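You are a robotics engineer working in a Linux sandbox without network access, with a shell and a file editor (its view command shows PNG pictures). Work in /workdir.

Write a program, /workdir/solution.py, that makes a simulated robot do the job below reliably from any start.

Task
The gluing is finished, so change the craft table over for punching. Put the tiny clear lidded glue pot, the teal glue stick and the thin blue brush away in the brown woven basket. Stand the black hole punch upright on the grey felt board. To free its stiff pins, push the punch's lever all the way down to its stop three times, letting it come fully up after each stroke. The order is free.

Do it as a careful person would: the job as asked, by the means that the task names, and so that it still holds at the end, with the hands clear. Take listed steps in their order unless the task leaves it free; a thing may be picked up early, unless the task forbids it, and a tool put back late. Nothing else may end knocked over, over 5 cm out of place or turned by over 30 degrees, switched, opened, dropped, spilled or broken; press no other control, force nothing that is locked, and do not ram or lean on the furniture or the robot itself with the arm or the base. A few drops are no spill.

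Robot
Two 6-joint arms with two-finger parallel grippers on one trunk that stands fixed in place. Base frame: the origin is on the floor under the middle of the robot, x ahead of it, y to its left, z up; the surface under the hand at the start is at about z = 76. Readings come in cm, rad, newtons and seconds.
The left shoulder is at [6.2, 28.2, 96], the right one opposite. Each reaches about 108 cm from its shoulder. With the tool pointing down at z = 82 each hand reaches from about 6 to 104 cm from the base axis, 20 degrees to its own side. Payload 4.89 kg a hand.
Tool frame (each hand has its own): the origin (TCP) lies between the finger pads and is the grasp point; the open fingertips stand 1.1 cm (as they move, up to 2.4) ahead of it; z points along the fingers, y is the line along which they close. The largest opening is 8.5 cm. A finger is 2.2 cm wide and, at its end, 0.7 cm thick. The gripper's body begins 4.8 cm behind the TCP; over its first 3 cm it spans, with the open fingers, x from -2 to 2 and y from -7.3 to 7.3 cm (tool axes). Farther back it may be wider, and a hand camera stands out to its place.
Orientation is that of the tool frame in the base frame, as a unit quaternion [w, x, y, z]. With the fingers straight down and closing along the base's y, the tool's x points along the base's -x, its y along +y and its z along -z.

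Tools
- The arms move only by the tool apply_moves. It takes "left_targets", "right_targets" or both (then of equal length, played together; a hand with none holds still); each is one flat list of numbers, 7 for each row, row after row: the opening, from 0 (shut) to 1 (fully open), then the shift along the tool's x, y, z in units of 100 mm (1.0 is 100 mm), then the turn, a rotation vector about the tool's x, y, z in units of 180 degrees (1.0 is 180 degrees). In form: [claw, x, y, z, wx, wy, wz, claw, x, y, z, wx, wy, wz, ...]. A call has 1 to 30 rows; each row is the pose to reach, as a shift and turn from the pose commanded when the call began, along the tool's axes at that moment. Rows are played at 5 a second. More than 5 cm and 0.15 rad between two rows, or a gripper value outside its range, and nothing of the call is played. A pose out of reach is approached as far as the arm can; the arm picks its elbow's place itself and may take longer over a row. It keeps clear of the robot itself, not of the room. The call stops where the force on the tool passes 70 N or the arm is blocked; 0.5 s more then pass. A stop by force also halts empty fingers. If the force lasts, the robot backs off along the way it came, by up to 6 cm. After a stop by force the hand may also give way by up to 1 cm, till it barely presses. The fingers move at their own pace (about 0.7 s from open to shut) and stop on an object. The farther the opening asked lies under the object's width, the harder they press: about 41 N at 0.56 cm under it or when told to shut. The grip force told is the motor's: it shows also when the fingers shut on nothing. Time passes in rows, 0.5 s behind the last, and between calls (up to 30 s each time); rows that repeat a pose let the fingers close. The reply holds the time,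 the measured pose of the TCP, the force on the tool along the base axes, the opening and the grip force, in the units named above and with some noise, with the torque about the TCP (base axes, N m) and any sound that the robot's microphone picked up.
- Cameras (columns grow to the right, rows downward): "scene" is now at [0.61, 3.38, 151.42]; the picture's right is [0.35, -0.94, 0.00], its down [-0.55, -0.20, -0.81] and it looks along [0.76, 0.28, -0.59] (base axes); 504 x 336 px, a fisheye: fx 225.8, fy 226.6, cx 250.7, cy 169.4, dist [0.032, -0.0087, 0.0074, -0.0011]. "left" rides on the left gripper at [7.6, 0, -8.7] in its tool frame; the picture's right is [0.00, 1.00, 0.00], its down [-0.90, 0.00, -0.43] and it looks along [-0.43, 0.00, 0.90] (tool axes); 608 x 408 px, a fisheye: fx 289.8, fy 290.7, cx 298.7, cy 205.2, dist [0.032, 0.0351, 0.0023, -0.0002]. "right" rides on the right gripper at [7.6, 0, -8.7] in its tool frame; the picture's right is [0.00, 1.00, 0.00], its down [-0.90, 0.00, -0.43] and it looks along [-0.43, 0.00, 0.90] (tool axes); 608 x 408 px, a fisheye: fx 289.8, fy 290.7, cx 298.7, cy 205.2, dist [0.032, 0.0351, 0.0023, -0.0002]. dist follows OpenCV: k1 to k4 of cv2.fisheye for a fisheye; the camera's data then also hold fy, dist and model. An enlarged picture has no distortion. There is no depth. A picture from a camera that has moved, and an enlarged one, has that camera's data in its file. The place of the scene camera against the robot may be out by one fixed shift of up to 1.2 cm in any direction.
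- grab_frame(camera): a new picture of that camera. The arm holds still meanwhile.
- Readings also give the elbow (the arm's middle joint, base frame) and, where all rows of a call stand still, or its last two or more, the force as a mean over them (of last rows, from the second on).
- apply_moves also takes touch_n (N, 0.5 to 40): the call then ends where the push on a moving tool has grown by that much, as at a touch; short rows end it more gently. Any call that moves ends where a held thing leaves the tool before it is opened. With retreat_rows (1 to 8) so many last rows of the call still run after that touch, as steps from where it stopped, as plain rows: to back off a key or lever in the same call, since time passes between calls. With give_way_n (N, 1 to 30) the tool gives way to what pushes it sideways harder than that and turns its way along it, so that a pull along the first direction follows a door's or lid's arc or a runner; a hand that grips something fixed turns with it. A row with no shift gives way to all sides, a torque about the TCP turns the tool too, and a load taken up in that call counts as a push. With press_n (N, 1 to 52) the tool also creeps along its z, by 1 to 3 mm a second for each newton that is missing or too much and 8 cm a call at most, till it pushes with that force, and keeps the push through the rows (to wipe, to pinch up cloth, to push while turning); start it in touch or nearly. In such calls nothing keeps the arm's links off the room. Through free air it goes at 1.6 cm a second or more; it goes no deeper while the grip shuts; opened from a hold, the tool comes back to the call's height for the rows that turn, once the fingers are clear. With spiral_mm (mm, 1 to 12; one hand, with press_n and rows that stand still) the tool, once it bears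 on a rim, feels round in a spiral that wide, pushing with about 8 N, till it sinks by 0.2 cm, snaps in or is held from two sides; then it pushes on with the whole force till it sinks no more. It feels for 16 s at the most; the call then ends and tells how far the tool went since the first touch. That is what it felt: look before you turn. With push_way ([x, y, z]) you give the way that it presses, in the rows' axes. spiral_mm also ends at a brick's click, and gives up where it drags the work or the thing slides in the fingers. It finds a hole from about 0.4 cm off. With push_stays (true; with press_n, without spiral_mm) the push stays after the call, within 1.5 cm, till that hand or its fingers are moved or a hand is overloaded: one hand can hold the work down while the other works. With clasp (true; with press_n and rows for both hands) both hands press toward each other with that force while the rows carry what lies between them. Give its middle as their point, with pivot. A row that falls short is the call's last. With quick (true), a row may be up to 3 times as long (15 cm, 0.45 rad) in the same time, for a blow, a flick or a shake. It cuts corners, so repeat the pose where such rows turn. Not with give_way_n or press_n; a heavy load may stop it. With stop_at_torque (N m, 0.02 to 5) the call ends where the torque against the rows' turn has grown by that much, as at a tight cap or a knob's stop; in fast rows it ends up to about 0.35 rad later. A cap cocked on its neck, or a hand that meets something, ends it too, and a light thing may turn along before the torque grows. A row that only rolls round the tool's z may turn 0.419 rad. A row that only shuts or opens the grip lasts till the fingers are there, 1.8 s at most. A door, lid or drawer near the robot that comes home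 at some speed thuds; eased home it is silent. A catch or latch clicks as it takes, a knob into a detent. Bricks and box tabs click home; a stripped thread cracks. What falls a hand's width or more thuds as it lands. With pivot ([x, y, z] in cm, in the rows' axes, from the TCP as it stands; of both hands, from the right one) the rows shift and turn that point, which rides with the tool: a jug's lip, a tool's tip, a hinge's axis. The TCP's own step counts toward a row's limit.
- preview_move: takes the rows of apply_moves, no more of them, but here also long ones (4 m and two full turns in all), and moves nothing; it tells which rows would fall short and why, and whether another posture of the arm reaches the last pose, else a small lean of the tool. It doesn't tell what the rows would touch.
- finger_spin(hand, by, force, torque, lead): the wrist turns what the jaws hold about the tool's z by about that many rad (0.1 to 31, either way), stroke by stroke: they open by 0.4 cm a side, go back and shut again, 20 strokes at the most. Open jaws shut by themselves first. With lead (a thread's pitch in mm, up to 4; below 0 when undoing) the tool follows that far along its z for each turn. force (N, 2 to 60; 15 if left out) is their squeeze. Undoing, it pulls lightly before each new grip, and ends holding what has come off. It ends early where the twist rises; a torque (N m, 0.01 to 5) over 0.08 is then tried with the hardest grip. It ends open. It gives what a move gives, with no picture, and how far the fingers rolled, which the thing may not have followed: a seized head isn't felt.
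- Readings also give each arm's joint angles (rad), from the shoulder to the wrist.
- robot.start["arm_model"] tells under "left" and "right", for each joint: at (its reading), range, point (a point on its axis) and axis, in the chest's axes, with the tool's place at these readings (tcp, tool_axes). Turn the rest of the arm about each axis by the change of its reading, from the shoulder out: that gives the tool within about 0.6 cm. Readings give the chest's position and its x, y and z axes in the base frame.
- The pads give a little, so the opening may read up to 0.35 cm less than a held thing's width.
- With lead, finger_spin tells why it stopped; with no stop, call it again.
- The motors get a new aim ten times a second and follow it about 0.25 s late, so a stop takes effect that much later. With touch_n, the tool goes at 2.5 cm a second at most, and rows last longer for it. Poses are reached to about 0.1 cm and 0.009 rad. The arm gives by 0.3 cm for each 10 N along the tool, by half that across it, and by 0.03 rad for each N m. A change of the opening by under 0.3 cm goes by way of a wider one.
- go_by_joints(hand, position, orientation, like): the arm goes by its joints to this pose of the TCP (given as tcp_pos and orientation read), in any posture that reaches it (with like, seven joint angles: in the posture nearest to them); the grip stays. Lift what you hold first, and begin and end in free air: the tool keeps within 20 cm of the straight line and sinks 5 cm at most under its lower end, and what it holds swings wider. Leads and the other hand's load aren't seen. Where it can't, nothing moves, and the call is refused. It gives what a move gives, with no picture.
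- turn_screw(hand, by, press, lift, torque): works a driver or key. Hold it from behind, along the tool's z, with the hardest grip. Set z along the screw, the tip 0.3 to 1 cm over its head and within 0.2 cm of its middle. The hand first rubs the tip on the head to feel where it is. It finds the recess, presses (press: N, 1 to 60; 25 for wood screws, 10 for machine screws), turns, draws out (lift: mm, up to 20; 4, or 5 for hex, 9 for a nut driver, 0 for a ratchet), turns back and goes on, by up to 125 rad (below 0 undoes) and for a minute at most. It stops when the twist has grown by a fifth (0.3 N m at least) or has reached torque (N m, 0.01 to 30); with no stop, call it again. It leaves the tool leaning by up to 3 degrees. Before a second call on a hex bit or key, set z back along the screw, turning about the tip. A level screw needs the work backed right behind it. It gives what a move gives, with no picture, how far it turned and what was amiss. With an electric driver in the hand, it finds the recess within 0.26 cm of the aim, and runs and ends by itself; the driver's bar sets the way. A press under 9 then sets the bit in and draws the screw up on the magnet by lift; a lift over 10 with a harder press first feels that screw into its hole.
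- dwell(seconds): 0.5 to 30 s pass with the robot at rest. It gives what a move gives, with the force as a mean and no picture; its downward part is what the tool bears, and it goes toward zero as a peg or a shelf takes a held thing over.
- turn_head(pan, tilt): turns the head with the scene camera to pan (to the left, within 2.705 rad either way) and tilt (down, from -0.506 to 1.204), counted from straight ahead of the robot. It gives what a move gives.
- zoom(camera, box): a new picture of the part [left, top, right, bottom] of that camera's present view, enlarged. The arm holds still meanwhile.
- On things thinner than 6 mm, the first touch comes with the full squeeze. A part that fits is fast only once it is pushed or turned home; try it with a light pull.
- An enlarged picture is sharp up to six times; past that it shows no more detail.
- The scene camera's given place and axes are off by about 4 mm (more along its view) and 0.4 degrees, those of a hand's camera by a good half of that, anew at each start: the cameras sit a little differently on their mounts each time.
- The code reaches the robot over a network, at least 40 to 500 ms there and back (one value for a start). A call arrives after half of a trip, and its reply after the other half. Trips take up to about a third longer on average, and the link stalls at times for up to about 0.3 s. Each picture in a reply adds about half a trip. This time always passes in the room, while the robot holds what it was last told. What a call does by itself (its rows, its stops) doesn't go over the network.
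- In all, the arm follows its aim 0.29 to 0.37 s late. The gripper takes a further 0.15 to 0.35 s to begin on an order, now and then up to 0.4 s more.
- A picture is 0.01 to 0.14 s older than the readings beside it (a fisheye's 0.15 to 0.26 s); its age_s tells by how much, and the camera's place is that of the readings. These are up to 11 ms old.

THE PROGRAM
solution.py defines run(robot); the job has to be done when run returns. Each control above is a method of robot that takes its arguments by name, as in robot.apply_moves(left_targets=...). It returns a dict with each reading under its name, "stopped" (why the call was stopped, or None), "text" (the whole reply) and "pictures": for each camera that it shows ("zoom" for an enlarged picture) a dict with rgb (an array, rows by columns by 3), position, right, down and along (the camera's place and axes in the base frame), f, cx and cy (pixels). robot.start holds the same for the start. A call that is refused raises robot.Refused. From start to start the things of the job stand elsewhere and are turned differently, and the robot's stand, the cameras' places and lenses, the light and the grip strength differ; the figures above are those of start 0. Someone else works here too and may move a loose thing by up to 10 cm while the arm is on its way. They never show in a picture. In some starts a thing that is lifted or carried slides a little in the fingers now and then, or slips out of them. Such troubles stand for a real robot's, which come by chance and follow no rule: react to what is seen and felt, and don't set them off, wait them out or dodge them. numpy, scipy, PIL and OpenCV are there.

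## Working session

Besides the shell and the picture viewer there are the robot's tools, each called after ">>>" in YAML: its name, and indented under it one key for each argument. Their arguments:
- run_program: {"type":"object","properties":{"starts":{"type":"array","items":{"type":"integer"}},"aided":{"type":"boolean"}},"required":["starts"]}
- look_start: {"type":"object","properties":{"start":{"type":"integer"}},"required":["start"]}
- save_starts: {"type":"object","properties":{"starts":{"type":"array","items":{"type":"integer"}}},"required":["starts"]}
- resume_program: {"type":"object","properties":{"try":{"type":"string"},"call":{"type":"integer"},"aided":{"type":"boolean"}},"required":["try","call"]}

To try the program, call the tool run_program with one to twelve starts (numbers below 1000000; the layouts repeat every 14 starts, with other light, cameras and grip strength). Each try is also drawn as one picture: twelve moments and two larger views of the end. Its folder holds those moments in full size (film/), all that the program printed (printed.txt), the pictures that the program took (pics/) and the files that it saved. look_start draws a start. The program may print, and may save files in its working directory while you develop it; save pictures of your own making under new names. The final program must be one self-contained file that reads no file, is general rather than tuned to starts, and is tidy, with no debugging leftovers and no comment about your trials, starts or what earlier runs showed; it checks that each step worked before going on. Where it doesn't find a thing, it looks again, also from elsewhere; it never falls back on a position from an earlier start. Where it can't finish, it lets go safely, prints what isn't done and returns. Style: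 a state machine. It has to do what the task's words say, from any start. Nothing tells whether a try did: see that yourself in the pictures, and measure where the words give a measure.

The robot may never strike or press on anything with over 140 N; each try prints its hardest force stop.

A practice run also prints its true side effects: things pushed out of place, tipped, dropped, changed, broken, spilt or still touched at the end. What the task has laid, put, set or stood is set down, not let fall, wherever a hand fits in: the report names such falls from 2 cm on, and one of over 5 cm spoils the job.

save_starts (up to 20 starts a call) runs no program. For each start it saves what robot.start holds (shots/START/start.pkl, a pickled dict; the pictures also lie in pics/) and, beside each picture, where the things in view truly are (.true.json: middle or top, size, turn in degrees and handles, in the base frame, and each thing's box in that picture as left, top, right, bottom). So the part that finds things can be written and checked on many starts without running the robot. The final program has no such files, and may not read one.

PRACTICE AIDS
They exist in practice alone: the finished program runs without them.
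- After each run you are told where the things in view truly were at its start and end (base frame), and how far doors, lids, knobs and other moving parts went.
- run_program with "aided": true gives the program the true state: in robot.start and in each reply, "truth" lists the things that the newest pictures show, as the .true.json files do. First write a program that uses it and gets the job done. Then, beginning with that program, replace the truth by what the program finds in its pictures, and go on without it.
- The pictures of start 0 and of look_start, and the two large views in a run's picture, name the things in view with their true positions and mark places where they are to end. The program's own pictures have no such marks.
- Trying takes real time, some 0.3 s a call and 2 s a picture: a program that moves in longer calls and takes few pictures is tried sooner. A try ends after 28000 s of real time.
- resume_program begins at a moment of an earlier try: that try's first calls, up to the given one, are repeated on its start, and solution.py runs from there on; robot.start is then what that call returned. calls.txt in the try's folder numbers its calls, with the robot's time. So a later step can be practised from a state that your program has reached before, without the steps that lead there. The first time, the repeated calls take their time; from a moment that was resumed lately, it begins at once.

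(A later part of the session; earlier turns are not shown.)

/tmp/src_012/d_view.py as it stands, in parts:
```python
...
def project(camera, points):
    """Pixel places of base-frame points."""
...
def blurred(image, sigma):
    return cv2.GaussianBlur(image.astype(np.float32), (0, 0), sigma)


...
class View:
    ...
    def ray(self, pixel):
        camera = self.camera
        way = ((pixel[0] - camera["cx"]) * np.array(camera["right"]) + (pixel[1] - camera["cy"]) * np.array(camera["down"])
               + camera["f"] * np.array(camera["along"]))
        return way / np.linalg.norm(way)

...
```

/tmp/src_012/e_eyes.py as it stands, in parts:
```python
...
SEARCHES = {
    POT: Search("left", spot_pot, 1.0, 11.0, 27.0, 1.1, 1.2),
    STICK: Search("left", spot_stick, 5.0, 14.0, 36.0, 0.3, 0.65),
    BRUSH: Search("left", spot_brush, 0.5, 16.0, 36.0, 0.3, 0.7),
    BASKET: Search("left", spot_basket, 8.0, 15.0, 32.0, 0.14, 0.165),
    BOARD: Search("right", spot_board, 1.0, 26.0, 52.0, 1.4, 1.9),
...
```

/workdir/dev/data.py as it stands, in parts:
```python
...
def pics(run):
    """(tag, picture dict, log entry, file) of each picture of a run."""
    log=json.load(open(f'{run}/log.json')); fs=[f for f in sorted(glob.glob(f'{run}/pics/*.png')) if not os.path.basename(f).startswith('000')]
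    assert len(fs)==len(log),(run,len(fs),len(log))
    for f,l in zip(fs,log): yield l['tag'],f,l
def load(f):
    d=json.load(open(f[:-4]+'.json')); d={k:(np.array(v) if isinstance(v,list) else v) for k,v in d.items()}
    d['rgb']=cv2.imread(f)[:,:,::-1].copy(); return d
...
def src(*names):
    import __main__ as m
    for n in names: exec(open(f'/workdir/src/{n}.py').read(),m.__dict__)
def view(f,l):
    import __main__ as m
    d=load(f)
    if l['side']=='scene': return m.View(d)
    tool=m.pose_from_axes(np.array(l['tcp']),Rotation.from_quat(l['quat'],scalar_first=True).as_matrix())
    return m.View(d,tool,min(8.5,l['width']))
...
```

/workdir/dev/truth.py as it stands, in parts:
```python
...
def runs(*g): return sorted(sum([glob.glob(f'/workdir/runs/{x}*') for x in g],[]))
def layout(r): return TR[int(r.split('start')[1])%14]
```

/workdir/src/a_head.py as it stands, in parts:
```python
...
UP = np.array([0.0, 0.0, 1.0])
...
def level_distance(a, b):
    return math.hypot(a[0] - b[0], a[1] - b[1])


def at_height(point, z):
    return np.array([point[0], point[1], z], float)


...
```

```bash
cd /workdir; sed -n 1,270p src/f_job.py
```

```text
# ---------------------------------------------------------------------------- planning grips

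@dataclass
class Grip:
    """How a small thing is taken: the tool's pose, the fingers' gaps and the thing's spheres in the tool's frame."""
    tool: np.ndarray
    opening: float
    width: float
    load: np.ndarray
    upright: bool


@dataclass
class Heap:
    """Things that already lie in the basket, as spheres."""
    spheres: np.ndarray

    def distance(self, points):
        gaps = np.linalg.norm(points[..., None, :] - self.spheres[:, :3], axis=-1) - self.spheres[:, 3]
        return gaps.min(-1, initial=np.inf)


def usable_poses(side, options, costs, opening, obstacles, lead_in, least=0.3):
    """The poses that are reachable and clear, also all along the shift lead_in, the cheapest first."""
    options = np.array(options)
    gaps = np.min([clearance(side, shifted(options, share * lead_in), opening, obstacles)
                   for share in np.linspace(0, 1, 6)], 0)
    total = np.where(gaps > least, np.array(costs) + 3 * np.maximum(0, 2.0 - gaps), np.inf)
    if not np.isfinite(total.min()):
        raise Trouble("there is no room for the hand")
    return options[np.argsort(total)[:np.isfinite(total).sum()]]


def plan_grip(side, name, seen, obstacles, basket, contents):
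    """The best grip from which the thing can also be set down in the basket."""
    radius, length = SHAPES[name]
    opening = 2 * radius + 2.0
    if seen.upright:
        depth = 1.3 if name == POT else 2.6
        tips = [(seen.centre + UP * (length / 2 - depth), yaw) for yaw in np.radians(np.arange(-165, 180, 15))]
    else:
        # The end on the camera's side will point up in the basket; the grip is near that end.
        offset = length / 2 - GRIP_FROM_END[name]
        floor = seen.centre[2] - radius + (0.3 if name == STICK else 0.0)
        tips = [(at_height(seen.centre + s * offset * seen.axis, floor), bearing(-s * seen.axis)) for s in (1, -1)]
    options, costs = [], []
    for (point, yaw), pitch in itertools.product(tips, (0.0, -0.12, 0.12, -0.25, 0.25, -0.4, 0.4)):
        tool = pose(point + UP * 1.1 * abs(math.sin(pitch)), yaw, pitch)
        options.append(shifted(tool, -fingertip(2 * radius) * tool_axes(tool)[:, 2]))
        wrong_end = not seen.upright and (point - seen.centre) @ seen.axis < 0
        costs.append(0.3 * abs(yaw) + 12 * abs(pitch) + 5 * wrong_end)
    body = seen.centre + np.outer(np.linspace(-1, 1, round(length)) * max(0.0, length / 2 - radius), seen.axis)
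    for tool in usable_poses(side, options, costs, opening, obstacles, HOVER * UP)[:10]:
        load = np.column_stack([(body - tool[:3]) @ tool_axes(tool), np.full(len(body), radius)])
        grip = Grip(tool, opening, 2 * radius, load, seen.upright)
        with contextlib.suppress(Trouble):
            plan_stowing(side, name, grip, basket, contents)
            return grip
    raise Trouble("no grip leads into the basket")


def plan_stowing(side, name, grip, basket, contents):
    """The tool's pose at which the held thing rests in the basket."""
    radius, heap = SHAPES[name][0], Heap(contents)
    if grip.upright:
        places = [(0.0, 2.1 * heading(turn), 0.0) for turn in np.radians(np.arange(0, 360, 45))]
        places += [(0.0, away * heading(0.0), 0.0) for away in (1.0, 1.5, 2.6)]
    else:
        places = [(incline, np.array([beyond, aside, 0.0]), 2.0 * rank)
                  for rank, (incline, beyond) in enumerate(LEANS[name]) for aside in (0.0, -1.2, 1.2)]
    options, costs = [], []
    for yaw, (incline, offset, dislike) in itertools.product(np.radians(np.arange(-165, 180, 15)), places):
        tool = pose((0, 0, 0), yaw, grip.tool[4] + incline)
        riding = placed(grip.load, tool)[0]
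        height = TABLE + np.interp(np.linalg.norm(offset), *BASKET_WALL.T) + radius
        foot = at_height(basket + Rotation.from_euler("z", yaw).apply(offset), height)
        options.append(shifted(tool, foot - riding[riding[:, 2].argmin()]))
        gap = heap.distance(riding + options[-1][:3]).min() - radius
        crowding = 2 * max(0.0, 2.0 - gap) + 10 * max(0.0, 0.6 - gap)
        costs.append(0.3 * abs(wrapped(yaw - grip.tool[3])) + 0.2 * abs(yaw) + crowding + dislike)
    return usable_poses(side, options, costs, grip.width + RELEASE_GAP, [Bowl(basket), heap], 12 * UP, least=-0.5)[0]


def pinch_pose(punch, hand_over, skew):
    """The pose that pinches the lever's front between the pads, skewed round the lever's normal."""
    level = pose(punch.centre + LEVER_PINCH[0] * punch.axis + LEVER_PINCH[1] * UP,
                 wrapped(bearing(-punch.axis) + hand_over * np.pi / 2), 0.0, hand_over * (np.pi / 2 - LEVER_SLOPE))
    matrix = tool_axes(level) @ Rotation.from_euler("y", skew).as_matrix()
    tips = level[:3] + 1.2 * tool_axes(level)[:, 2]
    return pose_from_axes(tips - 1.2 * matrix[:, 2], matrix)


def turned_about(tool, point, angle):
    """The pose after a turn about the vertical through point."""
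    offset = Rotation.from_euler("z", angle).apply(tool[:3] - point)
    return pose(point + offset, tool[3] + angle, tool[4], tool[5])


def carry_way(tool, punch, spot, angle):
    """Poses that carry the pinched punch just over the board's height to spot, turning it by angle."""
    count = math.ceil(max(level_distance(spot, punch.centre) / 2.0, abs(angle) / 0.08, 1))
    way = at_height(spot - punch.centre, 0.0)
    lift = UP * (TABLE + BOARD_HEIGHT + CARRY_GAP - punch.centre[2])
    return np.array([shifted(turned_about(tool, punch.centre, angle * share), lift + way * share)
                     for share in np.linspace(0, 1, count + 1)])


def backed_off(tool, distance=PINCH_RUN):
    return shifted(tool, -distance * tool_axes(tool)[:, 2])


def lever_way(pinch):
    """The corners of the way by which the hand leaves a pinch; it comes the same way."""
    return np.array([pinch, backed_off(pinch), shifted(backed_off(pinch), 5 * UP)])


def plan_carry(side, tool, posture, punch, spot, obstacles):
    """The cost and poses of the best way to the board; the cost is inf if there is none."""
    best = (np.inf, None)
    for angle in sorted(np.radians(np.arange(-180, 181, 15)), key=abs):
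        if abs(angle) > best[0]:
            break
        way = carry_way(tool, punch, spot, angle)
        tools = np.vstack([way, lever_way(shifted(way[-1], -CARRY_GAP * UP))])
        gap = clearance(side, tools, PINCH_OPENING, obstacles, posture).min()
        joints = arm_solution(side, way, posture)[0]
        if gap > 1.0 and np.abs(np.diff(joints, axis=0)).max() < 0.45:
            cost = abs(angle) + max(0.0, 3.0 - gap) + 2 * max(0.0, 0.6 - np.abs(np.sin(joints[:, 4])).min())
            best = min(best, (cost, way), key=lambda option: option[0])
    return best


def plan_pinch(side, punch, spot, obstacles, failed_styles):
    """The cost, pose and style (posture, hand_over, skew) of the best pinch for taking the punch to spot."""
    best = (np.inf, None, None)
    for skew, hand_over, posture in itertools.product(sorted(SKEWS, key=abs), (1, -1), (1, -1)):
        tool, style = pinch_pose(punch, hand_over, skew), (posture, hand_over, skew)
        failures = sum(failed[:2] == style[:2] and abs(failed[2] - skew) < 0.25 for failed in failed_styles)
        cost = 5 * abs(skew) + 0.2 * (posture < 0) + 3 * failures
        if cost < best[0] and clearance(side, lever_way(tool), PINCH_OPENING, obstacles, posture).min() > 1.2:
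            cost += plan_carry(side, tool, posture, punch, spot, obstacles)[0]
            best = min(best, (cost, tool, style), key=lambda option: option[0])
    return best


def slide_way(punch, face, length, angle):
    """Poses that push one face of the punch's base along an arc with two fingertips, and where the punch ends."""
    yaw = wrapped(bearing(punch.axis) + face * np.pi / 2)
    tip = punch.centre - (PUNCH_HALF_BASE[face % 2] + 1.1) * heading(yaw) + 0.5 * UP
    touching = backed_off(pose(tip, yaw, -0.2), fingertip(SLIDE_OPENING))
    tools, centre = [shifted(touching, -2.0 * heading(yaw)), touching], punch.centre
    for turned in np.arange(length) * angle / length:
        step = heading(yaw + turned)
        tools.append(shifted(turned_about(tools[-1], centre, angle / length), step))
        centre = centre + step
    return np.array(tools), Sighting(centre, heading(bearing(punch.axis) + angle))


def plan_slide(side, punch, spot, obstacles):
    """The poses and posture that slide the punch over the bare strip beside the board till it can be pinched."""
    best, strip = (np.inf, None, None), spot[:2] + BARE_STRIP_MIDDLE
    allowed = np.maximum(BARE_STRIP_REACH, np.abs(punch.centre[:2] - strip))
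    for face, length, curve in itertools.product(range(4), (7, 12), (0.07, -0.07, 0.0)):
        tools, slid = slide_way(punch, face, length, curve * length)
        postures = [each for each in (1, -1) if clearance(side, tools, SLIDE_OPENING, obstacles, each).min() > 1.0]
        if postures and np.all(np.abs(slid.centre[:2] - strip) < allowed):
            cost = min(plan_pinch(side, slid, spot, obstacles, [])[0], 20 + level_distance(slid.centre, strip))
            best = min(best, (cost + 0.1 * length, tools, postures[0]), key=lambda option: option[0])
    if best[1] is None:
        raise Trouble("the lever cannot be reached")
    return best[1:]


# ---------------------------------------------------------------------------- the job

class Job:
    """The state machine: each state is a method that returns the next state."""

    def __init__(self, robot):
        self.link = Link(robot)
        self.left, self.right = Arm(self.link, "left"), Arm(self.link, "right")
        self.eyes = Eyes(self.left, self.right)
        self.open_tasks, self.failed_tasks = [POT, STICK, BRUSH, PUNCH, LEVER], []
        self.troubles = dict.fromkeys(self.open_tasks, 0)
        self.task = self.open_tasks[0]
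        self.grip = self.stow_pose = self.pinch = self.pinch_style = self.push = self.lever_top = None
        self.way_out = []        # where the hand has to go before it may rise
        self.failed_styles = []
        self.gripping = self.carrying = self.punch_rechecked = False
        self.strokes = 0

    def run(self):
        state = self.choose_task
        while state:
            try:
                state = state()
            except Trouble as trouble:
                print(f"{self.task}: {trouble}")
                self.troubles[self.task] += 3 if isinstance(trouble, NotFound) else 1
                state = self.recover if self.troubles[self.task] < 2 * MOST_TROUBLES else self.give_up
            except OutOfCalls:
                self.link.calls_left = 60
                state = self.give_up
        undone = self.failed_tasks + self.open_tasks
        print("Not done: " + ", ".join(undone) if undone else "All done.")

    @property
    def arm(self):
        return self.right if self.task in (PUNCH, LEVER) else self.left

    def obstacles(self, but=None):
        known, posts = self.eyes.known, []
        if BASKET in known:
            posts.append(Post(known[BASKET].centre, BASKET_HANDLE_REACH, TABLE + BASKET_TOP))
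        if STICK in known and but != STICK and known[STICK].upright:
            posts.append(Post(known[STICK].centre, STICK_RADIUS, TABLE + STICK_LENGTH))
        if PUNCH in known and but != PUNCH:
            posts.append(Post(known[PUNCH].centre, 7.8, known[PUNCH].centre[2] + 7.5))
        return posts

    def choose_task(self):
        if not self.open_tasks:
            return self.finish
        self.task = self.open_tasks[0]
        if self.troubles[self.task] >= MOST_TROUBLES:
            self.failed_tasks.append(self.open_tasks.pop(0))
            return self.choose_task
        (self.left if self.arm is self.right else self.right).park()
        return {PUNCH: self.find_punch, LEVER: self.find_lever}.get(self.task, self.find_thing)

    def task_done(self):
        self.open_tasks.remove(self.task)
        return self.choose_task

    def finish(self):
        self.right.park()
        self.left.park()

    # ---- the three small things

    def find_thing(self):
        if BASKET not in self.eyes.known:
            self.eyes.find(BASKET)
        if self.troubles[self.task] and self.eyes.is_in_basket(self.task):
            return self.task_done
        self.eyes.find(self.task)
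        return self.approach_thing

    def approach_thing(self):
        arm = self.left
        for _ in range(4):
            seen = self.eyes.known[self.task]
            self.grip = plan_grip(arm.side, self.task, seen, self.obstacles(but=self.task),
                                  self.eyes.known[BASKET].centre, self.eyes.contents(but=self.task))
            arm.travel(shifted(self.grip.tool, HOVER * UP))
            closer = self.eyes.glance(self.task, SHAPES[self.task][1] / 2 + 5)
            if closer is None:
                raise Trouble("it is no longer where it was")
            if closer.agrees_with(seen):
                self.grip.tool = shifted(self.grip.tool, closer.centre - seen.centre)
                return self.reach_down
        raise Trouble("it keeps being somewhere else")

    def reach_down(self):
        """Brings the fingers down on both sides of the thing; for the thin brush, down to the surface."""
        arm, grip = self.left, self.grip
        arm.opening = grip.opening
        arm.move(pose(grip.tool[:3] + HOVER * UP, *arm.tool[3:]))
        arm.move(shifted(arm.tool, (1.8 - HOVER) * UP), step=1.0, guard=3.0)
```

```bash
cd /workdir; sed -n 270,520p src/f_job.py
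```

```text
        arm.move(shifted(arm.tool, (1.8 - HOVER) * UP), step=1.0, guard=3.0)
        touched = arm.feel(-(2.6 if self.task == BRUSH else 1.8) * UP, 2.0, step=0.15 if self.task == BRUSH else 0.3)
        if self.task == BRUSH and not touched:
            raise Trouble("no surface was felt under it")
        if self.task == POT and arm.tool[2] > grip.tool[2] + 0.7:
            raise Trouble("a finger came down on it")
        return self.grasp_thing

    def grasp_thing(self):
        arm, grip = self.left, self.grip
        self.gripping = True
        width = arm.set_opening(0.0)
        if not 0.3 * grip.width < width < grip.width + 0.7:
            raise Trouble(f"the fingers closed to {width:.1f} cm")
        arm.load, grip.tool, self.carrying = grip.load, arm.tool, True
        arm.move(shifted(arm.tool, 4 * UP), step=1.2)
        return self.carry_thing

    def carry_thing(self):
        """Takes the thing over the basket with the camera looking down, and makes sure of the basket's place."""
        arm = self.left
        for _ in range(4):
            if not arm.is_holding():
                raise Trouble("the fingers are empty")
            basket = self.eyes.known[BASKET].centre
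            self.stow_pose = plan_stowing(arm.side, self.task, self.grip, basket, self.eyes.contents(but=self.task))
            arm.travel(arm.raised(pose(self.stow_pose[:3], self.stow_pose[3], self.grip.tool[4]), 1))
            closer = (self.eyes.glance(BASKET, 16.0) or self.eyes.find(BASKET)).centre
            if level_distance(closer, basket) < 1.5:
                self.stow_pose = shifted(self.stow_pose, closer - basket)
                return self.set_thing_down
        raise Trouble("the basket keeps being somewhere else")

    def set_thing_down(self):
        arm, goal = self.left, self.stow_pose
        arm.travel(arm.raised(goal, 1))
        arm.move(pose(at_height(goal, arm.tool[2]), *arm.tool[3:]))
        if not arm.is_holding():
            raise Trouble("the fingers are empty")
        if not arm.feel(UP * (goal[2] + 1.5 - arm.tool[2]), 2.5, step=0.5):
            arm.feel(-2.1 * UP, 1.3)
        if arm.tool[2] > goal[2] + 3.0:
            raise Trouble("it met something above the basket's floor")
        self.eyes.note_stowed(self.task, np.column_stack([placed(arm.load, arm.tool)[0], arm.load[:, 3]]))
        self.let_go()
        return self.check_basket

    def let_go(self):
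        """Opens the fingers just enough and draws the hand clear."""
        arm, at_lever = self.arm, self.task == PUNCH
        if self.gripping:
            arm.load, self.gripping, self.carrying = None, False, False
            self.way_out = list(lever_way(arm.tool)[1:]) if at_lever else [backed_off(arm.tool, 1.5)]
            arm.set_opening(PINCH_OPENING if at_lever else min(FULL_OPENING, arm.read("gripper_width") + RELEASE_GAP))
        while self.way_out:
            arm.move(self.way_out[0], step=1.0)
            del self.way_out[0]
        arm.move(arm.raised(arm.tool, arm.posture), step=2.0, guard=10.0)

    def check_basket(self):
        if not self.eyes.is_in_basket(self.task):
            raise Trouble("it is not to be seen in the basket")
        del self.eyes.known[self.task]
        return self.task_done

    # ---- the punch

    def find_punch(self):
        earlier = self.eyes.known.get(PUNCH)
        self.eyes.find(BOARD)
        punch = self.eyes.find(PUNCH)
        self.punch_rechecked = earlier is not None and punch.agrees_with(earlier)
        return self.task_done if self.eyes.punch_is_on_board() else self.approach_lever

    def approach_lever(self):
        arm, known = self.right, self.eyes.known
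        _, self.pinch, style = plan_pinch(arm.side, known[PUNCH], known[BOARD].centre,
                                          self.obstacles(but=PUNCH), self.failed_styles)
        self.pinch_style = style
        if style is None:
            return self.slide_punch
        arm.opening = PINCH_OPENING
        arm.travel(lever_way(self.pinch)[-1], style[0])
        self.pinch = pose(self.pinch[:3], *arm.tool[3:])
        self.way_out = [arm.tool]
        arm.move(backed_off(self.pinch), step=1.0, guard=6.0)
        # The view from the side is the less sure one, so two measurements from above overrule it.
        if not self.punch_rechecked and not self.eyes.punch_looks_unmoved():
            self.pinch_style = None
            raise Trouble("it may have been moved")
        return self.pinch_lever

    def slide_punch(self):
        """Turns a punch whose lever the hand cannot get in front of."""
        arm, known = self.right, self.eyes.known
        way, posture = plan_slide(arm.side, known[PUNCH], known[BOARD].centre, self.obstacles(but=PUNCH))
        arm.opening = SLIDE_OPENING
        arm.travel(way[0], posture)
        arm.move(*(way[1:] + arm.tool - way[0]), guard=15.0)
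        known[PUNCH].centre = at_height(arm.tool[:3] + 7.0 * heading(arm.tool[3]), TABLE)
        self.way_out = [shifted(arm.tool, -1.5 * heading(arm.tool[3]))]
        return self.back_off

    def pinch_lever(self):
        arm = self.right
        self.way_out = list(lever_way(self.pinch)[1:])
        arm.move(self.pinch, step=1.0, guard=4.0)
        self.gripping = True
        width = arm.set_opening(0.0)
        if not 0.4 < width < 1.8:
            raise Trouble(f"the fingers closed to {width:.1f} cm")
        arm.load = np.zeros((0, 4))
        return self.carry_punch

    def carry_punch(self):
        arm, known = self.right, self.eyes.known
        for _ in range(3):
            punch, board = known[PUNCH], known[BOARD]
            _, way = plan_carry(arm.side, arm.tool, arm.posture, punch, board.centre, self.obstacles(but=PUNCH))
            if way is None:
                raise Trouble("there is no way to the board")
            turn = way[-1][3] - arm.tool[3]
            self.carrying = True
            arm.move(way[0], step=0.8)
            arm.move(*way[1:], step=2.1, turn=0.1, guard=2.5)
            known[PUNCH] = Sighting(board.centre + CARRY_GAP * UP, heading(bearing(punch.axis) + turn))
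            if not self.eyes.glance_at_board():
                return self.set_punch_down
        raise Trouble("the board keeps being somewhere else")

    def set_punch_down(self):
        if not self.right.feel(-(CARRY_GAP + 0.8) * UP, 3.0, step=0.25):
            raise Trouble("the board was not felt under it")
        self.let_go()
        return self.check_punch

    def check_punch(self):
        self.eyes.find(BOARD)
        self.eyes.find(PUNCH)
        if not self.eyes.punch_is_on_board():
            raise Trouble("it does not stand on the board")
        return self.task_done

    # ---- the strokes

    def find_lever(self):
        earlier = self.eyes.known.get(PUNCH)
        self.punch_rechecked = False
        if self.troubles[LEVER] or PUNCH in self.failed_tasks:
            self.punch_rechecked = self.eyes.find(PUNCH).agrees_with(earlier or Sighting(np.zeros(3)))
        if PUNCH not in self.failed_tasks and not self.eyes.punch_is_on_board():
            self.open_tasks.insert(0, PUNCH)
            return self.choose_task
        return self.approach_lever_top

    def approach_lever_top(self):
        arm, punch = self.right, self.eyes.known[PUNCH]
        top = punch.centre + LEVER_PUSH[0] * punch.axis + (LEVER_PUSH[1] + fingertip(0)) * UP
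        options = [pose(top, wrapped(bearing(punch.axis) + turn)) for turn in np.arange(4) * np.pi / 2]
        costs = [abs(tool[3]) * 0.3 + index % 2 for index, tool in enumerate(options)]
        self.push = usable_poses(arm.side, options, costs, 0.0, self.obstacles(but=PUNCH), 4 * UP)[0]
        arm.opening = 0.0
        arm.travel(shifted(self.push, 4 * UP))
        self.push = pose(self.push[:3], *arm.tool[3:])
        if not self.punch_rechecked and not self.eyes.punch_looks_unmoved():
            raise Trouble("the punch may have been moved")
        arm.move(shifted(self.push, 0.8 * UP), step=1.0, guard=4.0)
        self.lever_top = self.touch_lever()
        return self.stroke_lever

    def touch_lever(self):
        """Touches the lever lightly and returns the TCP's height there."""
        if not self.right.feel(-1.6 * UP, 2.0, step=0.15):
            raise Trouble("the lever was not felt")
        return self.right.read("tcp_pos")[2]

    def push_to(self, z):
        """Aims the TCP at height z; returns the force and the height that it comes to."""
        arm = self.right
        goal = pose(at_height(arm.tool, z), *arm.tool[3:])
        arm.play([*between(arm.tool, goal, 0.45, 1.0), goal, goal])
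        return arm.read("mean force")[2], arm.read("tcp_pos")[2]

    def stroke_lever(self):
        """Pushes till more force moves the lever no further."""
        aim = self.lever_top - LEVER_TRAVEL - 1.0
        force, height = self.push_to(aim)
        at_stop = False
        while not at_stop and force < 52 and aim > self.lever_top - 6:
            aim -= 0.35
            earlier_height = height
            force, height = self.push_to(aim)
            at_stop = force > 25 and earlier_height - height < 0.08
        if not at_stop or self.lever_top - height < 0.7 * LEVER_TRAVEL:
            raise Trouble(f"the lever went down {self.lever_top - height:.1f} cm under {force:.0f} N")
        return self.release_lever

    def release_lever(self):
        self.right.move(shifted(self.push, 1.0 * UP), step=0.6)
        if self.touch_lever() < self.lever_top - 0.3:
            raise Trouble("the lever did not come up")
        self.strokes += 1
        return self.stroke_lever if self.strokes < 3 else self.leave_lever

    def leave_lever(self):
        """Lifts the fingers off the lever and sees that the punch still stands on the board."""
        self.open_tasks.remove(LEVER)
        self.right.move(shifted(self.push, 4 * UP), step=2.0)
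        if PUNCH not in self.failed_tasks and not self.eyes.punch_looks_unmoved():
            self.open_tasks.append(PUNCH)
        return self.choose_task

    # ---- trouble

    def recover(self):
        """Decides how to go on after trouble, by what the hand still holds."""
        if self.pinch_style:
            self.failed_styles.append(self.pinch_style)
        if self.carrying:
            self.eyes.known[self.task].centre = at_height(self.arm.tool, self.eyes.known[self.task].centre[2])
        if not self.arm.is_holding():
            return self.back_off
        return self.carry_thing if self.task != PUNCH and self.troubles[self.task] < MOST_TROUBLES else self.put_down

    def put_down(self):
        """Sets the held thing down: a small one where it was taken, the punch where it is."""
        if self.task != PUNCH:
            self.arm.travel(shifted(self.grip.tool, 3 * UP))
        self.arm.feel(-4.5 * UP, 6.0, step=0.25)
        return self.back_off

    def back_off(self):
        self.let_go()
        return self.choose_task

    def give_up(self):
        """Ends the job: sets down what is held and lets go, as far as the arm still can."""
        with contextlib.suppress(Trouble, OutOfCalls):
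            if self.arm.is_holding():
                self.put_down()
            self.let_go()


def run(robot):
    Job(robot).run()
```

```bash
cd /workdir; cat dev/harness.py dev/data.py dev/truth.py dev/p7.py dev/p9.py; ls runs runs/* | head -80
```

```text
# ---- practice harness
import json
LOG=[]; TAG=['']
_call=Link.call
def call(self,control,**a):
    r=_call(self,control,**a)
    if r.get('stopped') and 'as much as was asked' not in r['stopped']: print('   [stop]',r['clock'],r['stopped'])
    for k in r:
        if 'sound' in k: print('   [sound]',r['clock'],r[k])
    if control in('zoom','grab_frame'):
        s=a['camera']
        LOG.append(dict(tag=TAG[0],side=s,clock=self.readings['clock'],tcp=self.readings.get(s+'_tcp_pos'),quat=self.readings.get(s+'_orientation'),width=self.readings.get(s+'_gripper_width')))
        json.dump(LOG,open('log.json','w'))
    return r
Link.call=call
def note(*a): print(*a,file=open('trace.txt','a'))
def _wrap(n):
    f=getattr(Job,n)
    def g(self):
        TAG[0]=n+' '+self.task; note(self.link.readings['clock'],MOST_CALLS-self.link.calls_left,len(LOG),TAG[0],np.round(self.arm.tool,2),self.arm.read('gripper_width')); return f(self)
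    setattr(Job,n,g)
for _n in 'find_thing approach_thing reach_down grasp_thing carry_thing set_thing_down let_go check_basket find_punch approach_lever slide_punch pinch_lever carry_punch set_punch_down check_punch find_lever stroke_lever release_lever leave_lever recover finish give_up'.split(): _wrap(_n)
def _spy(n,f):
    def g(*a):
        r=f(*a); note('      ',len(LOG)-1,n,[(np.round(s.centre,2).tolist(),'U' if s.upright else round(math.degrees(bearing(s.axis)),1),round(float(s.quality),2)) for s in (r[:2] if isinstance(r,list) else [r])]); return r
    return g
for _n,_s in SEARCHES.items(): _s.spot=_spy(_n,_s.spot)
fit_punch=_spy('fit',fit_punch)
import json,glob,os,cv2,numpy as np
from scipy.spatial.transform import Rotation
def pics(run):
    """(tag, picture dict, log entry, file) of each picture of a run."""
    log=json.load(open(f'{run}/log.json')); fs=[f for f in sorted(glob.glob(f'{run}/pics/*.png')) if not os.path.basename(f).startswith('000')]
    assert len(fs)==len(log),(run,len(fs),len(log))
    for f,l in zip(fs,log): yield l['tag'],f,l
def load(f):
    d=json.load(open(f[:-4]+'.json')); d={k:(np.array(v) if isinstance(v,list) else v) for k,v in d.items()}
    d['rgb']=cv2.imread(f)[:,:,::-1].copy(); return d
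def sheet(ims,cols,W,out='/workdir/dev/t.png',labels=None):
    o=[]
    for i,im in enumerate(ims):
        if im.ndim==2: im=np.dstack([im]*3)
        if im.dtype!=np.uint8: im=np.clip(im*255,0,255).astype(np.uint8)
        im=cv2.resize(im[:,:,::-1],(W,int(W*im.shape[0]/im.shape[1])),interpolation=cv2.INTER_AREA if W<im.shape[1] else cv2.INTER_LINEAR).copy()
        if labels: cv2.putText(im,str(labels[i]),(3,14),0,0.5,(0,255,255),1)
        o.append(im)
    H=max(i.shape[0] for i in o); o=[np.pad(i,((0,H-i.shape[0]),(0,0),(0,0))) for i in o]
    while len(o)%cols: o.append(o[0]*0)
    cv2.imwrite(out,np.vstack([np.hstack(o[i:i+cols]) for i in range(0,len(o),cols)]))
def src(*names):
    import __main__ as m
    for n in names: exec(open(f'/workdir/src/{n}.py').read(),m.__dict__)
def view(f,l):
    import __main__ as m
    d=load(f)
    if l['side']=='scene': return m.View(d)
    tool=m.pose_from_axes(np.array(l['tcp']),Rotation.from_quat(l['quat'],scalar_first=True).as_matrix())
    return m.View(d,tool,min(8.5,l['width']))
RUNS=[f'/workdir/runs/009_start{s}' for s in range(1,13)]
def T(l,n): return np.array(l['truth'][n]['centre'])
np.set_printoptions(precision=2,suppress=True,linewidth=170)
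from data import *
TR={}
for k in range(14):
    tr={}
    for f in glob.glob(f'/workdir/shots/{k}/**/*.true.json',recursive=True):
        d=json.load(open(f)); d=d if isinstance(d,list) else d.get('things',[])
        for t in d:
            if 'centre' in t: tr[t['name']]=np.array(t['centre']); tr[t['name']+' yaw']=t.get('yaw')
    tr['felt board']=np.array([*(tr['glue pot'][:2]-[35.1,33.2]),77.2]); tr['basket']=tr['woven basket']; tr['brush']=tr['glue brush']; TR[k]=tr
def runs(*g): return sorted(sum([glob.glob(f'/workdir/runs/{x}*') for x in g],[]))
def layout(r): return TR[int(r.split('start')[1])%14]
from data import *; src('a_head','b_kin','d_view','e_detect'); DEBUG={}
import sys,time
kind=sys.argv[1]
f,name,sets={'pot':(spot_pot,'glue pot',((2,(84,18),28),(4,None,12),(5,None,7),(8,'b',7),(13,'b',7),(18,'b',7),(0,(55,24),28))),
 'stick':(spot_stick,'glue stick',((0,(55,24),30),(2,(84,18),28),(9,None,14),(10,None,9),(13,'b',9),(18,'b',9))),
 'brush':(spot_brush,'glue brush',((2,(84,18),28),(14,None,16),(15,None,14),(18,'b',12),(0,(55,24),28)))}[kind]
for r in RUNS:
    P=list(pics(r)); out=r[-3:]
    for i,near,hs in sets:
        l=P[i][2]; v=view(*P[i][1:]); t=T(l,name) if name in l['truth'] else np.zeros(3)
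        n=at_height(T(l,'woven basket'),76.7) if near=='b' else at_height(t if near is None else near,76.)
        t0=time.time(); S=f(v,n,hs); out+=' |'
        for k,s in enumerate(S[:2]):
            d=s.centre-t
            out+=f' {s.quality:.2f}'+(f"[{d[0]:.2f},{d[1]:.2f}]" if np.hypot(*d[:2])<4 else f'(far {s.centre[0]:.0f},{s.centre[1]:.0f})' if k==0 or kind!='pot' else '')
            if kind=='brush': out+=f"{math.degrees(wrapped(bearing(s.axis)-math.radians(l['truth'][name]['yaw']))):.0f}d"
            if kind=='stick': out+=('U' if s.upright else 'L')
    print(out)
from truth import *; src('a_head','b_kin','c_arm','d_view','e_detect')
def tints(v):
    c=blurred(v.camera['rgb'],1.5)[v.free>0]; out=[]
    for top in (256,250,244,235):
        k=c[c.max(1)<top]; p=k.min(1); lo,hi=np.percentile(p,[88,99]); out.append(k[(p>=lo)&(p<=hi)].mean(0)+1)
    return out
R=[]
for r in runs('011','012','018'):
    b=layout(r)['felt board']
    for tag,f,l in pics(r):
        if 'punch' not in tag or l['side']=='left': continue
        v=view(f,l); pl=v.plan(b,24,.25); x,y=pl.offsets(24); on=beyond_board(x,y,heading(np.pi/2))
        m=(on<-1)&(on>-3)&pl.seen; a=(on>1)&(on<4)&pl.seen
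        if m.sum()<2000 or a.sum()<2000: continue
        raw=blurred(v.sample(v.camera['rgb'].astype(np.float32),pl.points),1.2)
        R.append([[np.median(warmth(raw[m]/t)),np.percentile(warmth(raw[a]/t),85),np.median((raw[m]/t).mean(-1))] for t in tints(v)])
R=np.array(R); print(len(R))
for i in range(4): print(i,'felt',np.percentile(R[:,i,0],[0,5,50,95,100]).round(3)*10,'brown',np.percentile(R[:,i,1],[0,5,50,100])*10,'bright',np.percentile(R[:,i,2],[0,50,100]))
runs:
002_start0
003_start0
004_start0
004_start1
005_start0
006_start0
007_start0
008_start0
009_start1
009_start10
009_start11
009_start12
009_start2
009_start3
009_start4
009_start5
009_start6
009_start7
009_start8
009_start9
010_start14
010_start15
010_start16
011_start100
011_start101
011_start102
011_start103
012_start104
012_start105
012_start106
012_start107
012_start108
012_start109
012_start110
012_start111
012_start112
012_start113
012_start114
012_start117
013_start117
014_start13
014_start5
014_start8
015_start5
016_start5
017_start5
018_start196
018_start197
018_start198
018_start199
018_start200
018_start201
018_start202
018_start203
018_start204
018_start205
018_start206
018_start207

runs/002_start0:
basket0.pkl
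basket1.pkl
basketz0.pkl
basketz1.pkl
brush0.pkl
brush1.pkl
brushz0.pkl
brushz1.pkl
calls.txt
film
film.png
pics
pot0.pkl
pot1.pkl
potz0.pkl
potz1.pkl
printed.txt
punch0.pkl
punch1.pkl
```

```bash
cd /workdir; cat runs/018_start198/trace.txt | cut -c1-200; cat runs/018_start198/printed.txt
```

```text
3.2 2 0 find_thing glue pot [ 54.01  15.02 112.09   0.     0.    -0.  ] 8.5
       0 basket [([63.1, 30.7, 76.0], 'U', 0.27)]
       1 basket [([62.9, 30.7, 76.0], 'U', 0.3)]
       1 glue pot [([74.05, 10.0, 77.05], 'U', 1.13), ([67.65, 10.3, 77.05], 'U', 0.85)]
       2 glue pot [([75.2, 19.2, 77.05], 'U', 0.86), ([72.05, 9.9, 77.05], 'U', 0.69)]
       3 glue pot [([94.35, 24.1, 77.05], 'U', 1.81), ([62.45, 22.5, 77.05], 'U', 1.06)]
       4 glue pot [([94.3, 24.15, 77.05], 'U', 2.17), ([88.15, 21.45, 77.05], 'U', 0.76)]
29.3 21 5 approach_thing glue pot [ 9.184e+01  2.415e+01  9.360e+01  0.000e+00 -6.000e-02  0.000e+00] 8.5
       5 glue pot [([94.35, 24.15, 77.05], 'U', 2.18), ([97.0, 24.25, 77.05], 'U', 0.82)]
38.6 26 6 reach_down glue pot [94.3  24.15 85.21  0.    0.    0.  ] 8.5
47.8 31 6 grasp_thing glue pot [94.35 24.15 79.21  0.    0.    0.  ] 4.24
52.6 34 6 carry_thing glue pot [94.35 24.15 83.21  0.    0.    0.  ] 2.39
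       6 basket [([63.2, 30.7, 76.0], 'U', 0.29)]
58.1 37 7 set_thing_down glue pot [65.   30.7  96.76  0.    0.    0.  ] 2.39
75.1 45 7 let_go glue pot [65.3  30.7  79.84  0.    0.    0.  ] 2.39
87.0 50 7 check_basket glue pot [65.3 30.7 95.9  0.   0.   0. ] 3.37
       7 basket [([62.9, 30.6, 76.0], 'U', 0.3)]
       7 glue pot [([65.35, 30.5, 77.75], 'U', 2.79), ([52.15, 39.85, 77.75], 'U', 1.28)]
91.9 54 8 find_thing glue stick [ 67.35  30.75 105.27   0.     0.34   0.  ] 8.52
       7 glue stick [([75.24, 9.03, 77.23], -30.1, 0.88)]
       8 glue stick [([74.47, 9.89, 80.85], 'U', 0.94)]
96.1 57 9 approach_thing glue stick [ 76.84   9.08 106.56   0.     0.24   0.  ] 8.52
       9 glue stick [([74.73, 9.89, 80.85], 'U', 0.84)]
103.2 62 10 reach_down glue stick [74.47  9.89 91.5   0.    0.    0.  ] 8.52
111.7 67 10 grasp_thing glue stick [74.73  9.89 85.5   0.    0.    0.  ] 4.51
116.5 70 10 carry_thing glue stick [74.73  9.89 89.5   0.    0.    0.  ] 2.48
       10 basket [([63.3, 30.7, 76.0], 'U', 0.27)]
121.6 73 11 set_thing_down glue stick [ 60.8  30.6 103.    0.    0.    0. ] 2.48
138.5 81 11 let_go glue stick [61.2  30.7  86.23  0.    0.    0.  ] 2.48
147.8 86 11 check_basket glue stick [61.2 30.7 95.9  0.   0.   0. ] 3.43
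       11 basket [([62.9, 30.7, 76.0], 'U', 0.29)]
       11 glue stick [([60.88, 30.69, 81.55], 'U', 0.87)]
152.7 90 12 find_thing brush [ 67.45  30.75 105.27   0.     0.34   0.  ] 8.48
       11 brush []
       11 brush [([88.63, 4.33, 76.5], 31.0, 1.0)]
       12 brush [([88.74, 4.43, 76.5], 31.2, 0.99)]
157.5 93 13 approach_thing brush [ 8.2610e+01  4.3800e+00  1.0139e+02  0.0000e+00 -6.0000e-02  0.0000e+00] 8.48
       13 brush [([88.16, 4.35, 76.5], 31.3, 0.76)]
173.2 101 14 reach_down brush [91.9   6.35 84.87 -2.6   0.25  0.  ] 8.48
183.9 106 14 grasp_thing brush [91.33  6.27 78.99 -2.6   0.25  0.  ] 2.47
188.8 109 14 carry_thing brush [91.33  6.27 82.99 -2.6   0.25  0.  ] 0.56
       14 basket [([62.6, 30.4, 76.0], 'U', 0.28)]
196.4 114 15 set_thing_down brush [64.73 32.88 96.12 -1.83  0.25  0.  ] 0.56
214.1 123 15 let_go brush [64.43 32.58 87.63 -1.83  0.84  0.  ] 0.56
223.0 128 15 check_basket brush [64.14 31.5  95.69 -1.83  0.84  0.  ] 1.6
       15 basket [([63.0, 30.7, 76.0], 'U', 0.29)]
       15 brush [([63.25, 32.57, 77.2], 84.0, 1.0)]
238.0 137 16 find_punch hole punch [ 40. -48. 110.   0.   0.   0.] 8.51
       16 felt board [([59.5, -9.75, 77.2], 90.0, 0.85)]
       17 felt board [([65.75, -19.75, 77.2], 160.0, 0.43)]
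       18 felt board [([40.25, -43.75, 77.2], 155.0, -0.52)]
       19 felt board [([104.5, -53.5, 77.2], 160.0, 0.57)]
       20 felt board [([59.25, -9.75, 77.2], 90.0, 2.15)]
       21 felt board [([59.5, -9.75, 77.2], 90.0, 1.98)]
       21 hole punch [([40.25, -28.75, 76.0], 'U', 0.05)]
       21 hole punch [([56.0, -52.25, 76.0], 'U', 0.98)]
       22 hole punch [([56.0, -52.0, 76.0], 'U', 0.95)]
       24 fit [([56.04, -51.95, 76.0], -9.2, 0.41)]
287.2 164 25 approach_lever hole punch [ 48.64 -44.49  97.98  -0.8   -0.36   0.  ] 8.51
       25 fit [([56.76, -51.79, 76.0], -9.4, 0.24)]
307.3 173 26 pinch_lever hole punch [ 65.47 -56.72  84.44   1.02  -0.09  -1.35] 3.65
314.9 176 26 carry_punch hole punch [ 59.73 -53.02  82.88   1.02  -0.09  -1.35] 0.98
       26 felt board [([59.0, -8.25, 77.2], 90.0, 2.54)]
339.4 184 27 set_punch_down hole punch [ 63.18 -10.82  85.68   1.02  -0.09  -1.35] 0.98
344.5 186 27 let_go hole punch [ 63.18 -10.82  84.02   1.02  -0.09  -1.35] 0.98
357.4 193 27 check_punch hole punch [ 6.709e+01 -1.532e+01  9.825e+01  1.020e+00 -9.000e-02 -1.350e+00] 3.58
       27 felt board [([88.5, -5.5, 77.2], 105.0, -0.21)]
       28 felt board [([59.25, -9.75, 77.2], 90.0, 2.23)]
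       29 felt board [([59.5, -9.75, 77.2], 90.0, 1.79)]
       30 felt board [([96.75, -20.25, 77.2], 170.0, -0.26)]
       31 felt board [([64.75, -19.75, 77.2], 0.0, 0.05)]
       32 felt board [([104.25, -52.75, 77.2], 165.0, 0.45)]
       33 felt board [([40.0, -42.0, 77.2], 165.0, -0.51)]
399.7 217 34 recover hole punch [ 54.19 -66.05 115.29   0.     0.34   0.  ] 8.44
399.7 217 34 let_go hole punch [ 54.19 -66.05 115.29   0.     0.34   0.  ] 8.44
403.4 218 34 find_punch hole punch [ 54.19 -66.05 115.29   0.     0.34   0.  ] 8.44
       34 felt board [([59.25, -9.75, 77.2], 90.0, 0.96)]
       35 felt board [([59.25, -9.75, 77.2], 90.0, 2.64)]
       36 felt board [([59.25, -9.75, 77.2], 90.0, 0.21)]
       37 felt board [([96.75, -20.25, 77.2], 170.0, -0.19)]
       38 felt board [([53.25, -13.25, 77.2], 90.0, 0.0)]
       39 felt board [([103.75, -53.75, 77.2], 160.0, 0.51)]
       40 felt board [([39.75, -42.0, 77.2], 165.0, -0.52)]
440.6 239 41 recover hole punch [ 54.19 -66.05 115.29   0.     0.34   0.  ] 8.44
440.6 239 41 let_go hole punch [ 54.19 -66.05 115.29   0.     0.34   0.  ] 8.44
444.2 240 41 find_lever lever strokes [ 54.19 -66.05 115.29   0.     0.34   0.  ] 8.44
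       41 hole punch [([59.25, -10.0, 76.0], 'U', 0.93)]
       43 fit [([59.36, -9.8, 77.2], -8.8, 0.38)]
475.6 257 44 stroke_lever lever strokes [ 62.52 -10.29  86.93  -0.15   0.     0.  ] 0.0
480.8 260 44 release_lever lever strokes [ 62.52 -10.29  83.43  -0.15   0.     0.  ] 0.0
487.6 264 44 stroke_lever lever strokes [ 62.52 -10.29  86.97  -0.15   0.     0.  ] 0.0
492.8 267 44 release_lever lever strokes [ 62.52 -10.29  83.43  -0.15   0.     0.  ] 0.0
499.6 271 44 stroke_lever lever strokes [ 62.52 -10.29  86.97  -0.15   0.     0.  ] 0.0
504.8 274 44 release_lever lever strokes [ 62.52 -10.29  83.43  -0.15   0.     0.  ] 0.0
511.5 278 44 leave_lever lever strokes [ 62.52 -10.29  86.95  -0.15   0.     0.  ] 0.0
513.6 280 44 finish lever strokes [ 62.52 -10.29  90.95  -0.15   0.     0.  ] 0.0
hole punch: the felt board is nowhere to be seen
hole punch: the felt board is nowhere to be seen
Not done: hole punch
```

```bash
cd /workdir; cp -r src /tmp/src_018; cat > dev/rescore.py <<'E'
from truth import *; import sys,pickle
src('a_head','b_kin','c_arm','d_view','e_detect','e_eyes')
def balanced(v,top):
    c=blurred(v.camera['rgb'],1.5)[v.free>0]
    def pale(k):
        p=k.min(1); lo,hi=np.percentile(p,[88,99]); return k[(p>=lo)&(p<=hi)].mean(0)+1
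    white=pale(c)
    if top:
        k=c[c.max(1)<top]; t=pale(k); white=t*white.mean()/t.mean()
    v.colour=v.camera['rgb'].astype(np.float32)/white.astype(np.float32)
def aim(v,z):
    h,w=v.free.shape; d=v.ray((w/2,h/2)); return v.eye+d*(z-v.eye[2])/d[2]
def inview(v,p,m=.08):
    px=project(v.camera,p); h,w=v.free.shape
    return m*w<px[0]<(1-m)*w and m*h<px[1]<(1-m)*h and v.free[int(px[1]),int(px[0])]>0
R=[]
for r in runs(*sys.argv[2:]):
    L=layout(r)
    for i,(tag,f,l) in enumerate(pics(r)):
        v=view(f,l); names=[]
        if l['side']=='left':
            if 'find_thing' in tag or 'approach' in tag: names.append(tag.split(' ',1)[1])
            names.append('basket')
        elif 'punch' in tag:
            names.append('felt board')
            if 'find_punch' in tag and l['side']=='right': names.append('hole punch')
        for n in names:
            t=at_height(L[n],76.); c=aim(v,76.); big=np.linalg.norm(v.eye-c)>47
            if not inview(v,t+UP*SEARCHES[n].height): 
                if n!='felt board' or not big: continue
            near,hs=(c,28.) if big else (t,SEARCHES[n].half_span+1)
            if l['side']=='scene': near,hs=t,12.
            o=[]
            for top in (0,250):
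                balanced(v,top); S=SEARCHES[n].spot(v,near,hs)
                good=[s for s in S if level_distance(s.centre,t)<2.5]; bad=[s for s in S if level_distance(s.centre,t)>=2.5]
                o.append((good[0].quality if good else np.nan, level_distance(good[0].centre,t) if good else np.nan, bad[0].quality if bad else np.nan))
            R.append((r.split('/')[-1],i,tag,n,big,l['side'],o))
pickle.dump(R,open(sys.argv[1],'wb'))
E
cd dev; (time python3 rescore.py /tmp/rs_a.pkl 011 012 > /tmp/rs_a.txt 2>&1 &  time python3 rescore.py /tmp/rs_b.pkl 018 > /tmp/rs_b.txt 2>&1; wait); cat /tmp/rs_a.txt /tmp/rs_b.txt
```

```text
real	7m1.273s
user	6m52.816s
sys	0m3.181s

real	7m44.225s
user	7m33.885s
sys	0m4.781s
```

```bash
cd /workdir/dev; cat > rs2.py <<'E'
import pickle,numpy as np
np.set_printoptions(precision=2,suppress=True,linewidth=170)
R=pickle.load(open('/tmp/rs_a.pkl','rb'))+pickle.load(open('/tmp/rs_b.pkl','rb'))
for n in ('glue pot','glue stick','brush','basket','felt board','hole punch'):
  for big in (0,1):
    S=[r for r in R if r[3]==n and r[4]==big]
    if not S: continue
    A=np.array([r[6] for r in S])
    print(n,'big' if big else 'close',len(S))
    for k in (0,1):
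        q=A[:,k,0]; print('   ',k,'miss',np.isnan(q).sum(),'q',np.nanpercentile(q,[0,2,10,50,100]),'err',np.nanpercentile(A[:,k,1],[50,95,100]),'bad',np.nanpercentile(A[:,k,2],[50,90,100]) if np.isfinite(A[:,k,2]).any() else '')
for r in R:
    if r[3]=='felt board' and (not r[6][1][0]>2.1) and (r[6][0][0]>0 or r[6][1][0]>0 or r[6][1][2]>1): print(r[:3],r[5],np.array(r[6]).ravel())
E
python3 rs2.py
```

```text
glue pot close 56
    0 miss 0 q [1.38 1.47 1.57 1.76 2.18] err [0.18 0.36 0.4 ] bad [0.87 0.94 1.07]
    1 miss 0 q [1.38 1.47 1.57 1.76 2.18] err [0.18 0.36 0.4 ] bad [0.87 0.94 1.07]
glue pot big 28
    0 miss 0 q [1.31 1.35 1.58 1.81 2.18] err [0.23 0.42 0.5 ] bad [0.99 1.03 1.18]
    1 miss 0 q [1.31 1.35 1.58 1.81 2.18] err [0.23 0.42 0.5 ] bad [0.99 1.03 1.18]
glue stick close 58
    0 miss 0 q [0.83 0.84 0.87 0.93 0.97] err [0.24 0.5  0.71] bad 
    1 miss 0 q [0.84 0.85 0.87 0.93 0.97] err [0.24 0.5  0.71] bad 
brush close 62
    0 miss 0 q [0.75 0.76 0.97 0.99 1.  ] err [0.21 0.46 0.53] bad 
    1 miss 0 q [0.75 0.76 0.97 0.99 1.  ] err [0.21 0.46 0.55] bad 
basket close 195
    0 miss 0 q [0.2  0.21 0.23 0.25 0.3 ] err [0.36 0.71 0.82] bad 
    1 miss 0 q [0.2  0.21 0.23 0.26 0.3 ] err [0.36 0.71 0.82] bad 
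basket big 28
    0 miss 0 q [0.24 0.24 0.26 0.28 0.32] err [0.26 0.52 0.61] bad 
    1 miss 0 q [0.24 0.24 0.26 0.28 0.32] err [0.26 0.52 0.61] bad 
felt board close 76
    0 miss 1 q [1.38 1.58 2.07 2.5  2.84] err [0.56 2.26 2.3 ] bad [2.23 2.23 2.23]
    1 miss 2 q [1.8  1.85 2.1  2.53 2.84] err [0.56 2.26 2.3 ] bad [2.38 2.49 2.52]
felt board big 161
    0 miss 39 q [0.21 0.91 2.09 2.67 2.97] err [0.43 1.12 1.82] bad [0.12 1.37 1.66]
    1 miss 36 q [1.02 1.59 2.44 2.72 2.9 ] err [0.44 1.11 1.82] bad [0.35 1.41 1.66]
hole punch close 107
    0 miss 26 q [0.61 0.63 0.74 0.84 0.95] err [0.79 2.02 2.36] bad [0.79 0.84 0.85]
    1 miss 26 q [0.61 0.63 0.74 0.84 0.95] err [0.79 2.06 2.36] bad [0.8  0.84 0.85]
hole punch big 28
    0 miss 2 q [0.66 0.68 0.82 0.9  0.98] err [0.84 1.93 2.24] bad [0.09 0.16 0.17]
    1 miss 2 q [0.66 0.68 0.82 0.9  0.98] err [0.84 1.93 2.24] bad [0.14 0.23 0.25]
('011_start100', 28, 'check_punch hole punch') right [1.74 0.79  nan 1.8  0.79  nan]
('011_start101', 18, 'find_punch hole punch') right [ nan  nan 1.54  nan  nan 1.63]
('011_start101', 27, 'check_punch hole punch') right [2.1  0.35  nan 2.1  0.35  nan]
('011_start103', 23, 'carry_punch hole punch') scene [1.31 1.77  nan 1.31 1.77  nan]
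('012_start105', 25, 'check_punch hole punch') right [2.1  0.79  nan 2.1  0.79  nan]
('012_start106', 17, 'find_punch hole punch') right [ nan  nan 1.35  nan  nan 1.34]
('012_start106', 26, 'carry_punch hole punch') scene [1.   0.79  nan 1.02 0.56  nan]
('012_start106', 28, 'check_punch hole punch') right [1.38 1.5   nan  nan  nan 2.52]
('012_start107', 32, 'check_punch hole punch') right [1.99 1.    nan 1.99 1.    nan]
('012_start108', 17, 'find_punch hole punch') right [ nan  nan 1.47  nan  nan 1.47]
('012_start110', 27, 'check_punch hole punch') right [2.05 1.03  nan 2.05 1.03  nan]
('012_start112', 21, 'carry_punch hole punch') scene [1.83 1.35  nan 1.78 1.12  nan]
('012_start114', 25, 'check_punch hole punch') right [ nan  nan 2.23  nan  nan 2.23]
('018_start196', 31, 'carry_punch hole punch') scene [1.41 1.03  nan 1.41 1.03  nan]
('018_start197', 26, 'check_punch hole punch') right [2.1 1.  nan 2.1 1.  nan]
('018_start199', 17, 'find_punch hole punch') right [ nan  nan 1.26  nan  nan 1.34]
('018_start200', 26, 'check_punch hole punch') right [1.82 0.79  nan 1.85 0.79  nan]
('018_start201', 23, 'carry_punch hole punch') scene [ nan  nan 1.66  nan  nan 1.66]
('018_start202', 20, 'find_punch hole punch') right [2.09 0.2   nan 1.99 0.2   nan]
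('018_start204', 22, 'carry_punch hole punch') scene [ nan  nan 1.59  nan  nan 1.59]
('018_start205', 17, 'find_punch hole punch') right [ nan  nan 1.11  nan  nan 1.11]
('018_start206', 18, 'find_punch hole punch') right [ nan  nan 1.34  nan  nan 1.34]
('018_start207', 22, 'approach_lever hole punch') right [1.86 0.35  nan 1.86 2.02  nan]
('018_start207', 27, 'check_punch hole punch') right [2.07 0.35  nan 2.1  0.35  nan]
```

```bash
cd /workdir; cat runs/012_start113/printed.txt | cut -c1-180 | head -60; cat dev/moved.py; cd dev; python3 moved.py 011 012 018 2>&1 | cut -c1-200 | head -60
```

```text
   [stop] 82.7 stopped in row 7 (left hand): the held thing left the tool; the commanded pose is now the measured one
glue stick: stopped in row 7 (left hand): the held thing left the tool; the commanded pose is now the measured one
All done.
from data import *
import re,sys,ast
TR={}
for k in range(14):
    tr={}
    for f in glob.glob(f'/workdir/shots/{k}/**/*.true.json',recursive=True):
        d=json.load(open(f)); d=d if isinstance(d,list) else d.get('things',[])
        for t in d:
            if 'centre' in t: tr[t['name']]=np.array(t['centre'][:2])
    tr['felt board']=tr['glue pot']-[35.1,33.2]; tr['basket']=tr['woven basket']; tr['brush']=tr['glue brush']; tr['fit']=tr['hole punch']; TR[k]=tr
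SURE={'glue pot':1.2,'glue stick':.65,'brush':.7,'basket':.165,'felt board':1.9,'fit':.17}
for r in sorted(sum([glob.glob(f'/workdir/runs/{g}*') for g in sys.argv[1:]],[])):
    n=int(r.split('start')[1]); out={}; tag=''
    for l in open(r+'/trace.txt'):
        m=re.match(r'\s+\d+ (\D+) (\[.*\])',l)
        if not m: tag=l.split()[3]; continue
        L=ast.literal_eval(m[2])
        if m[1] in SURE and L and L[0][2]>SURE[m[1]] and (m[1] in('basket','felt board') or tag in('find_thing','approach_thing','find_punch','approach_lever')):
            out.setdefault(m[1][-5:],[]).append(float(np.round(np.linalg.norm(np.array(L[0][0][:2])-TR[n%14][m[1]]),1)))
    print(n,{k:v for k,v in out.items() if max(v)>1.3})
100 {}
101 {}
102 {}
103 {}
104 {'board': [0.2, 0.2, 1.6, 0.2]}
105 {}
106 {}
107 {'fit': [0.3, 0.2, 16.0, 15.9]}
108 {}
109 {}
110 {}
111 {'board': [0.5, 0.5, 1.8, 0.5]}
112 {}
113 {}
114 {}
117 {}
196 {'fit': [0.4, 0.7, 0.4, 9.6, 9.6]}
197 {}
198 {'stick': [1.4, 0.3, 0.5]}
199 {}
200 {}
201 {}
202 {}
203 {}
204 {}
205 {}
206 {}
207 {}
```

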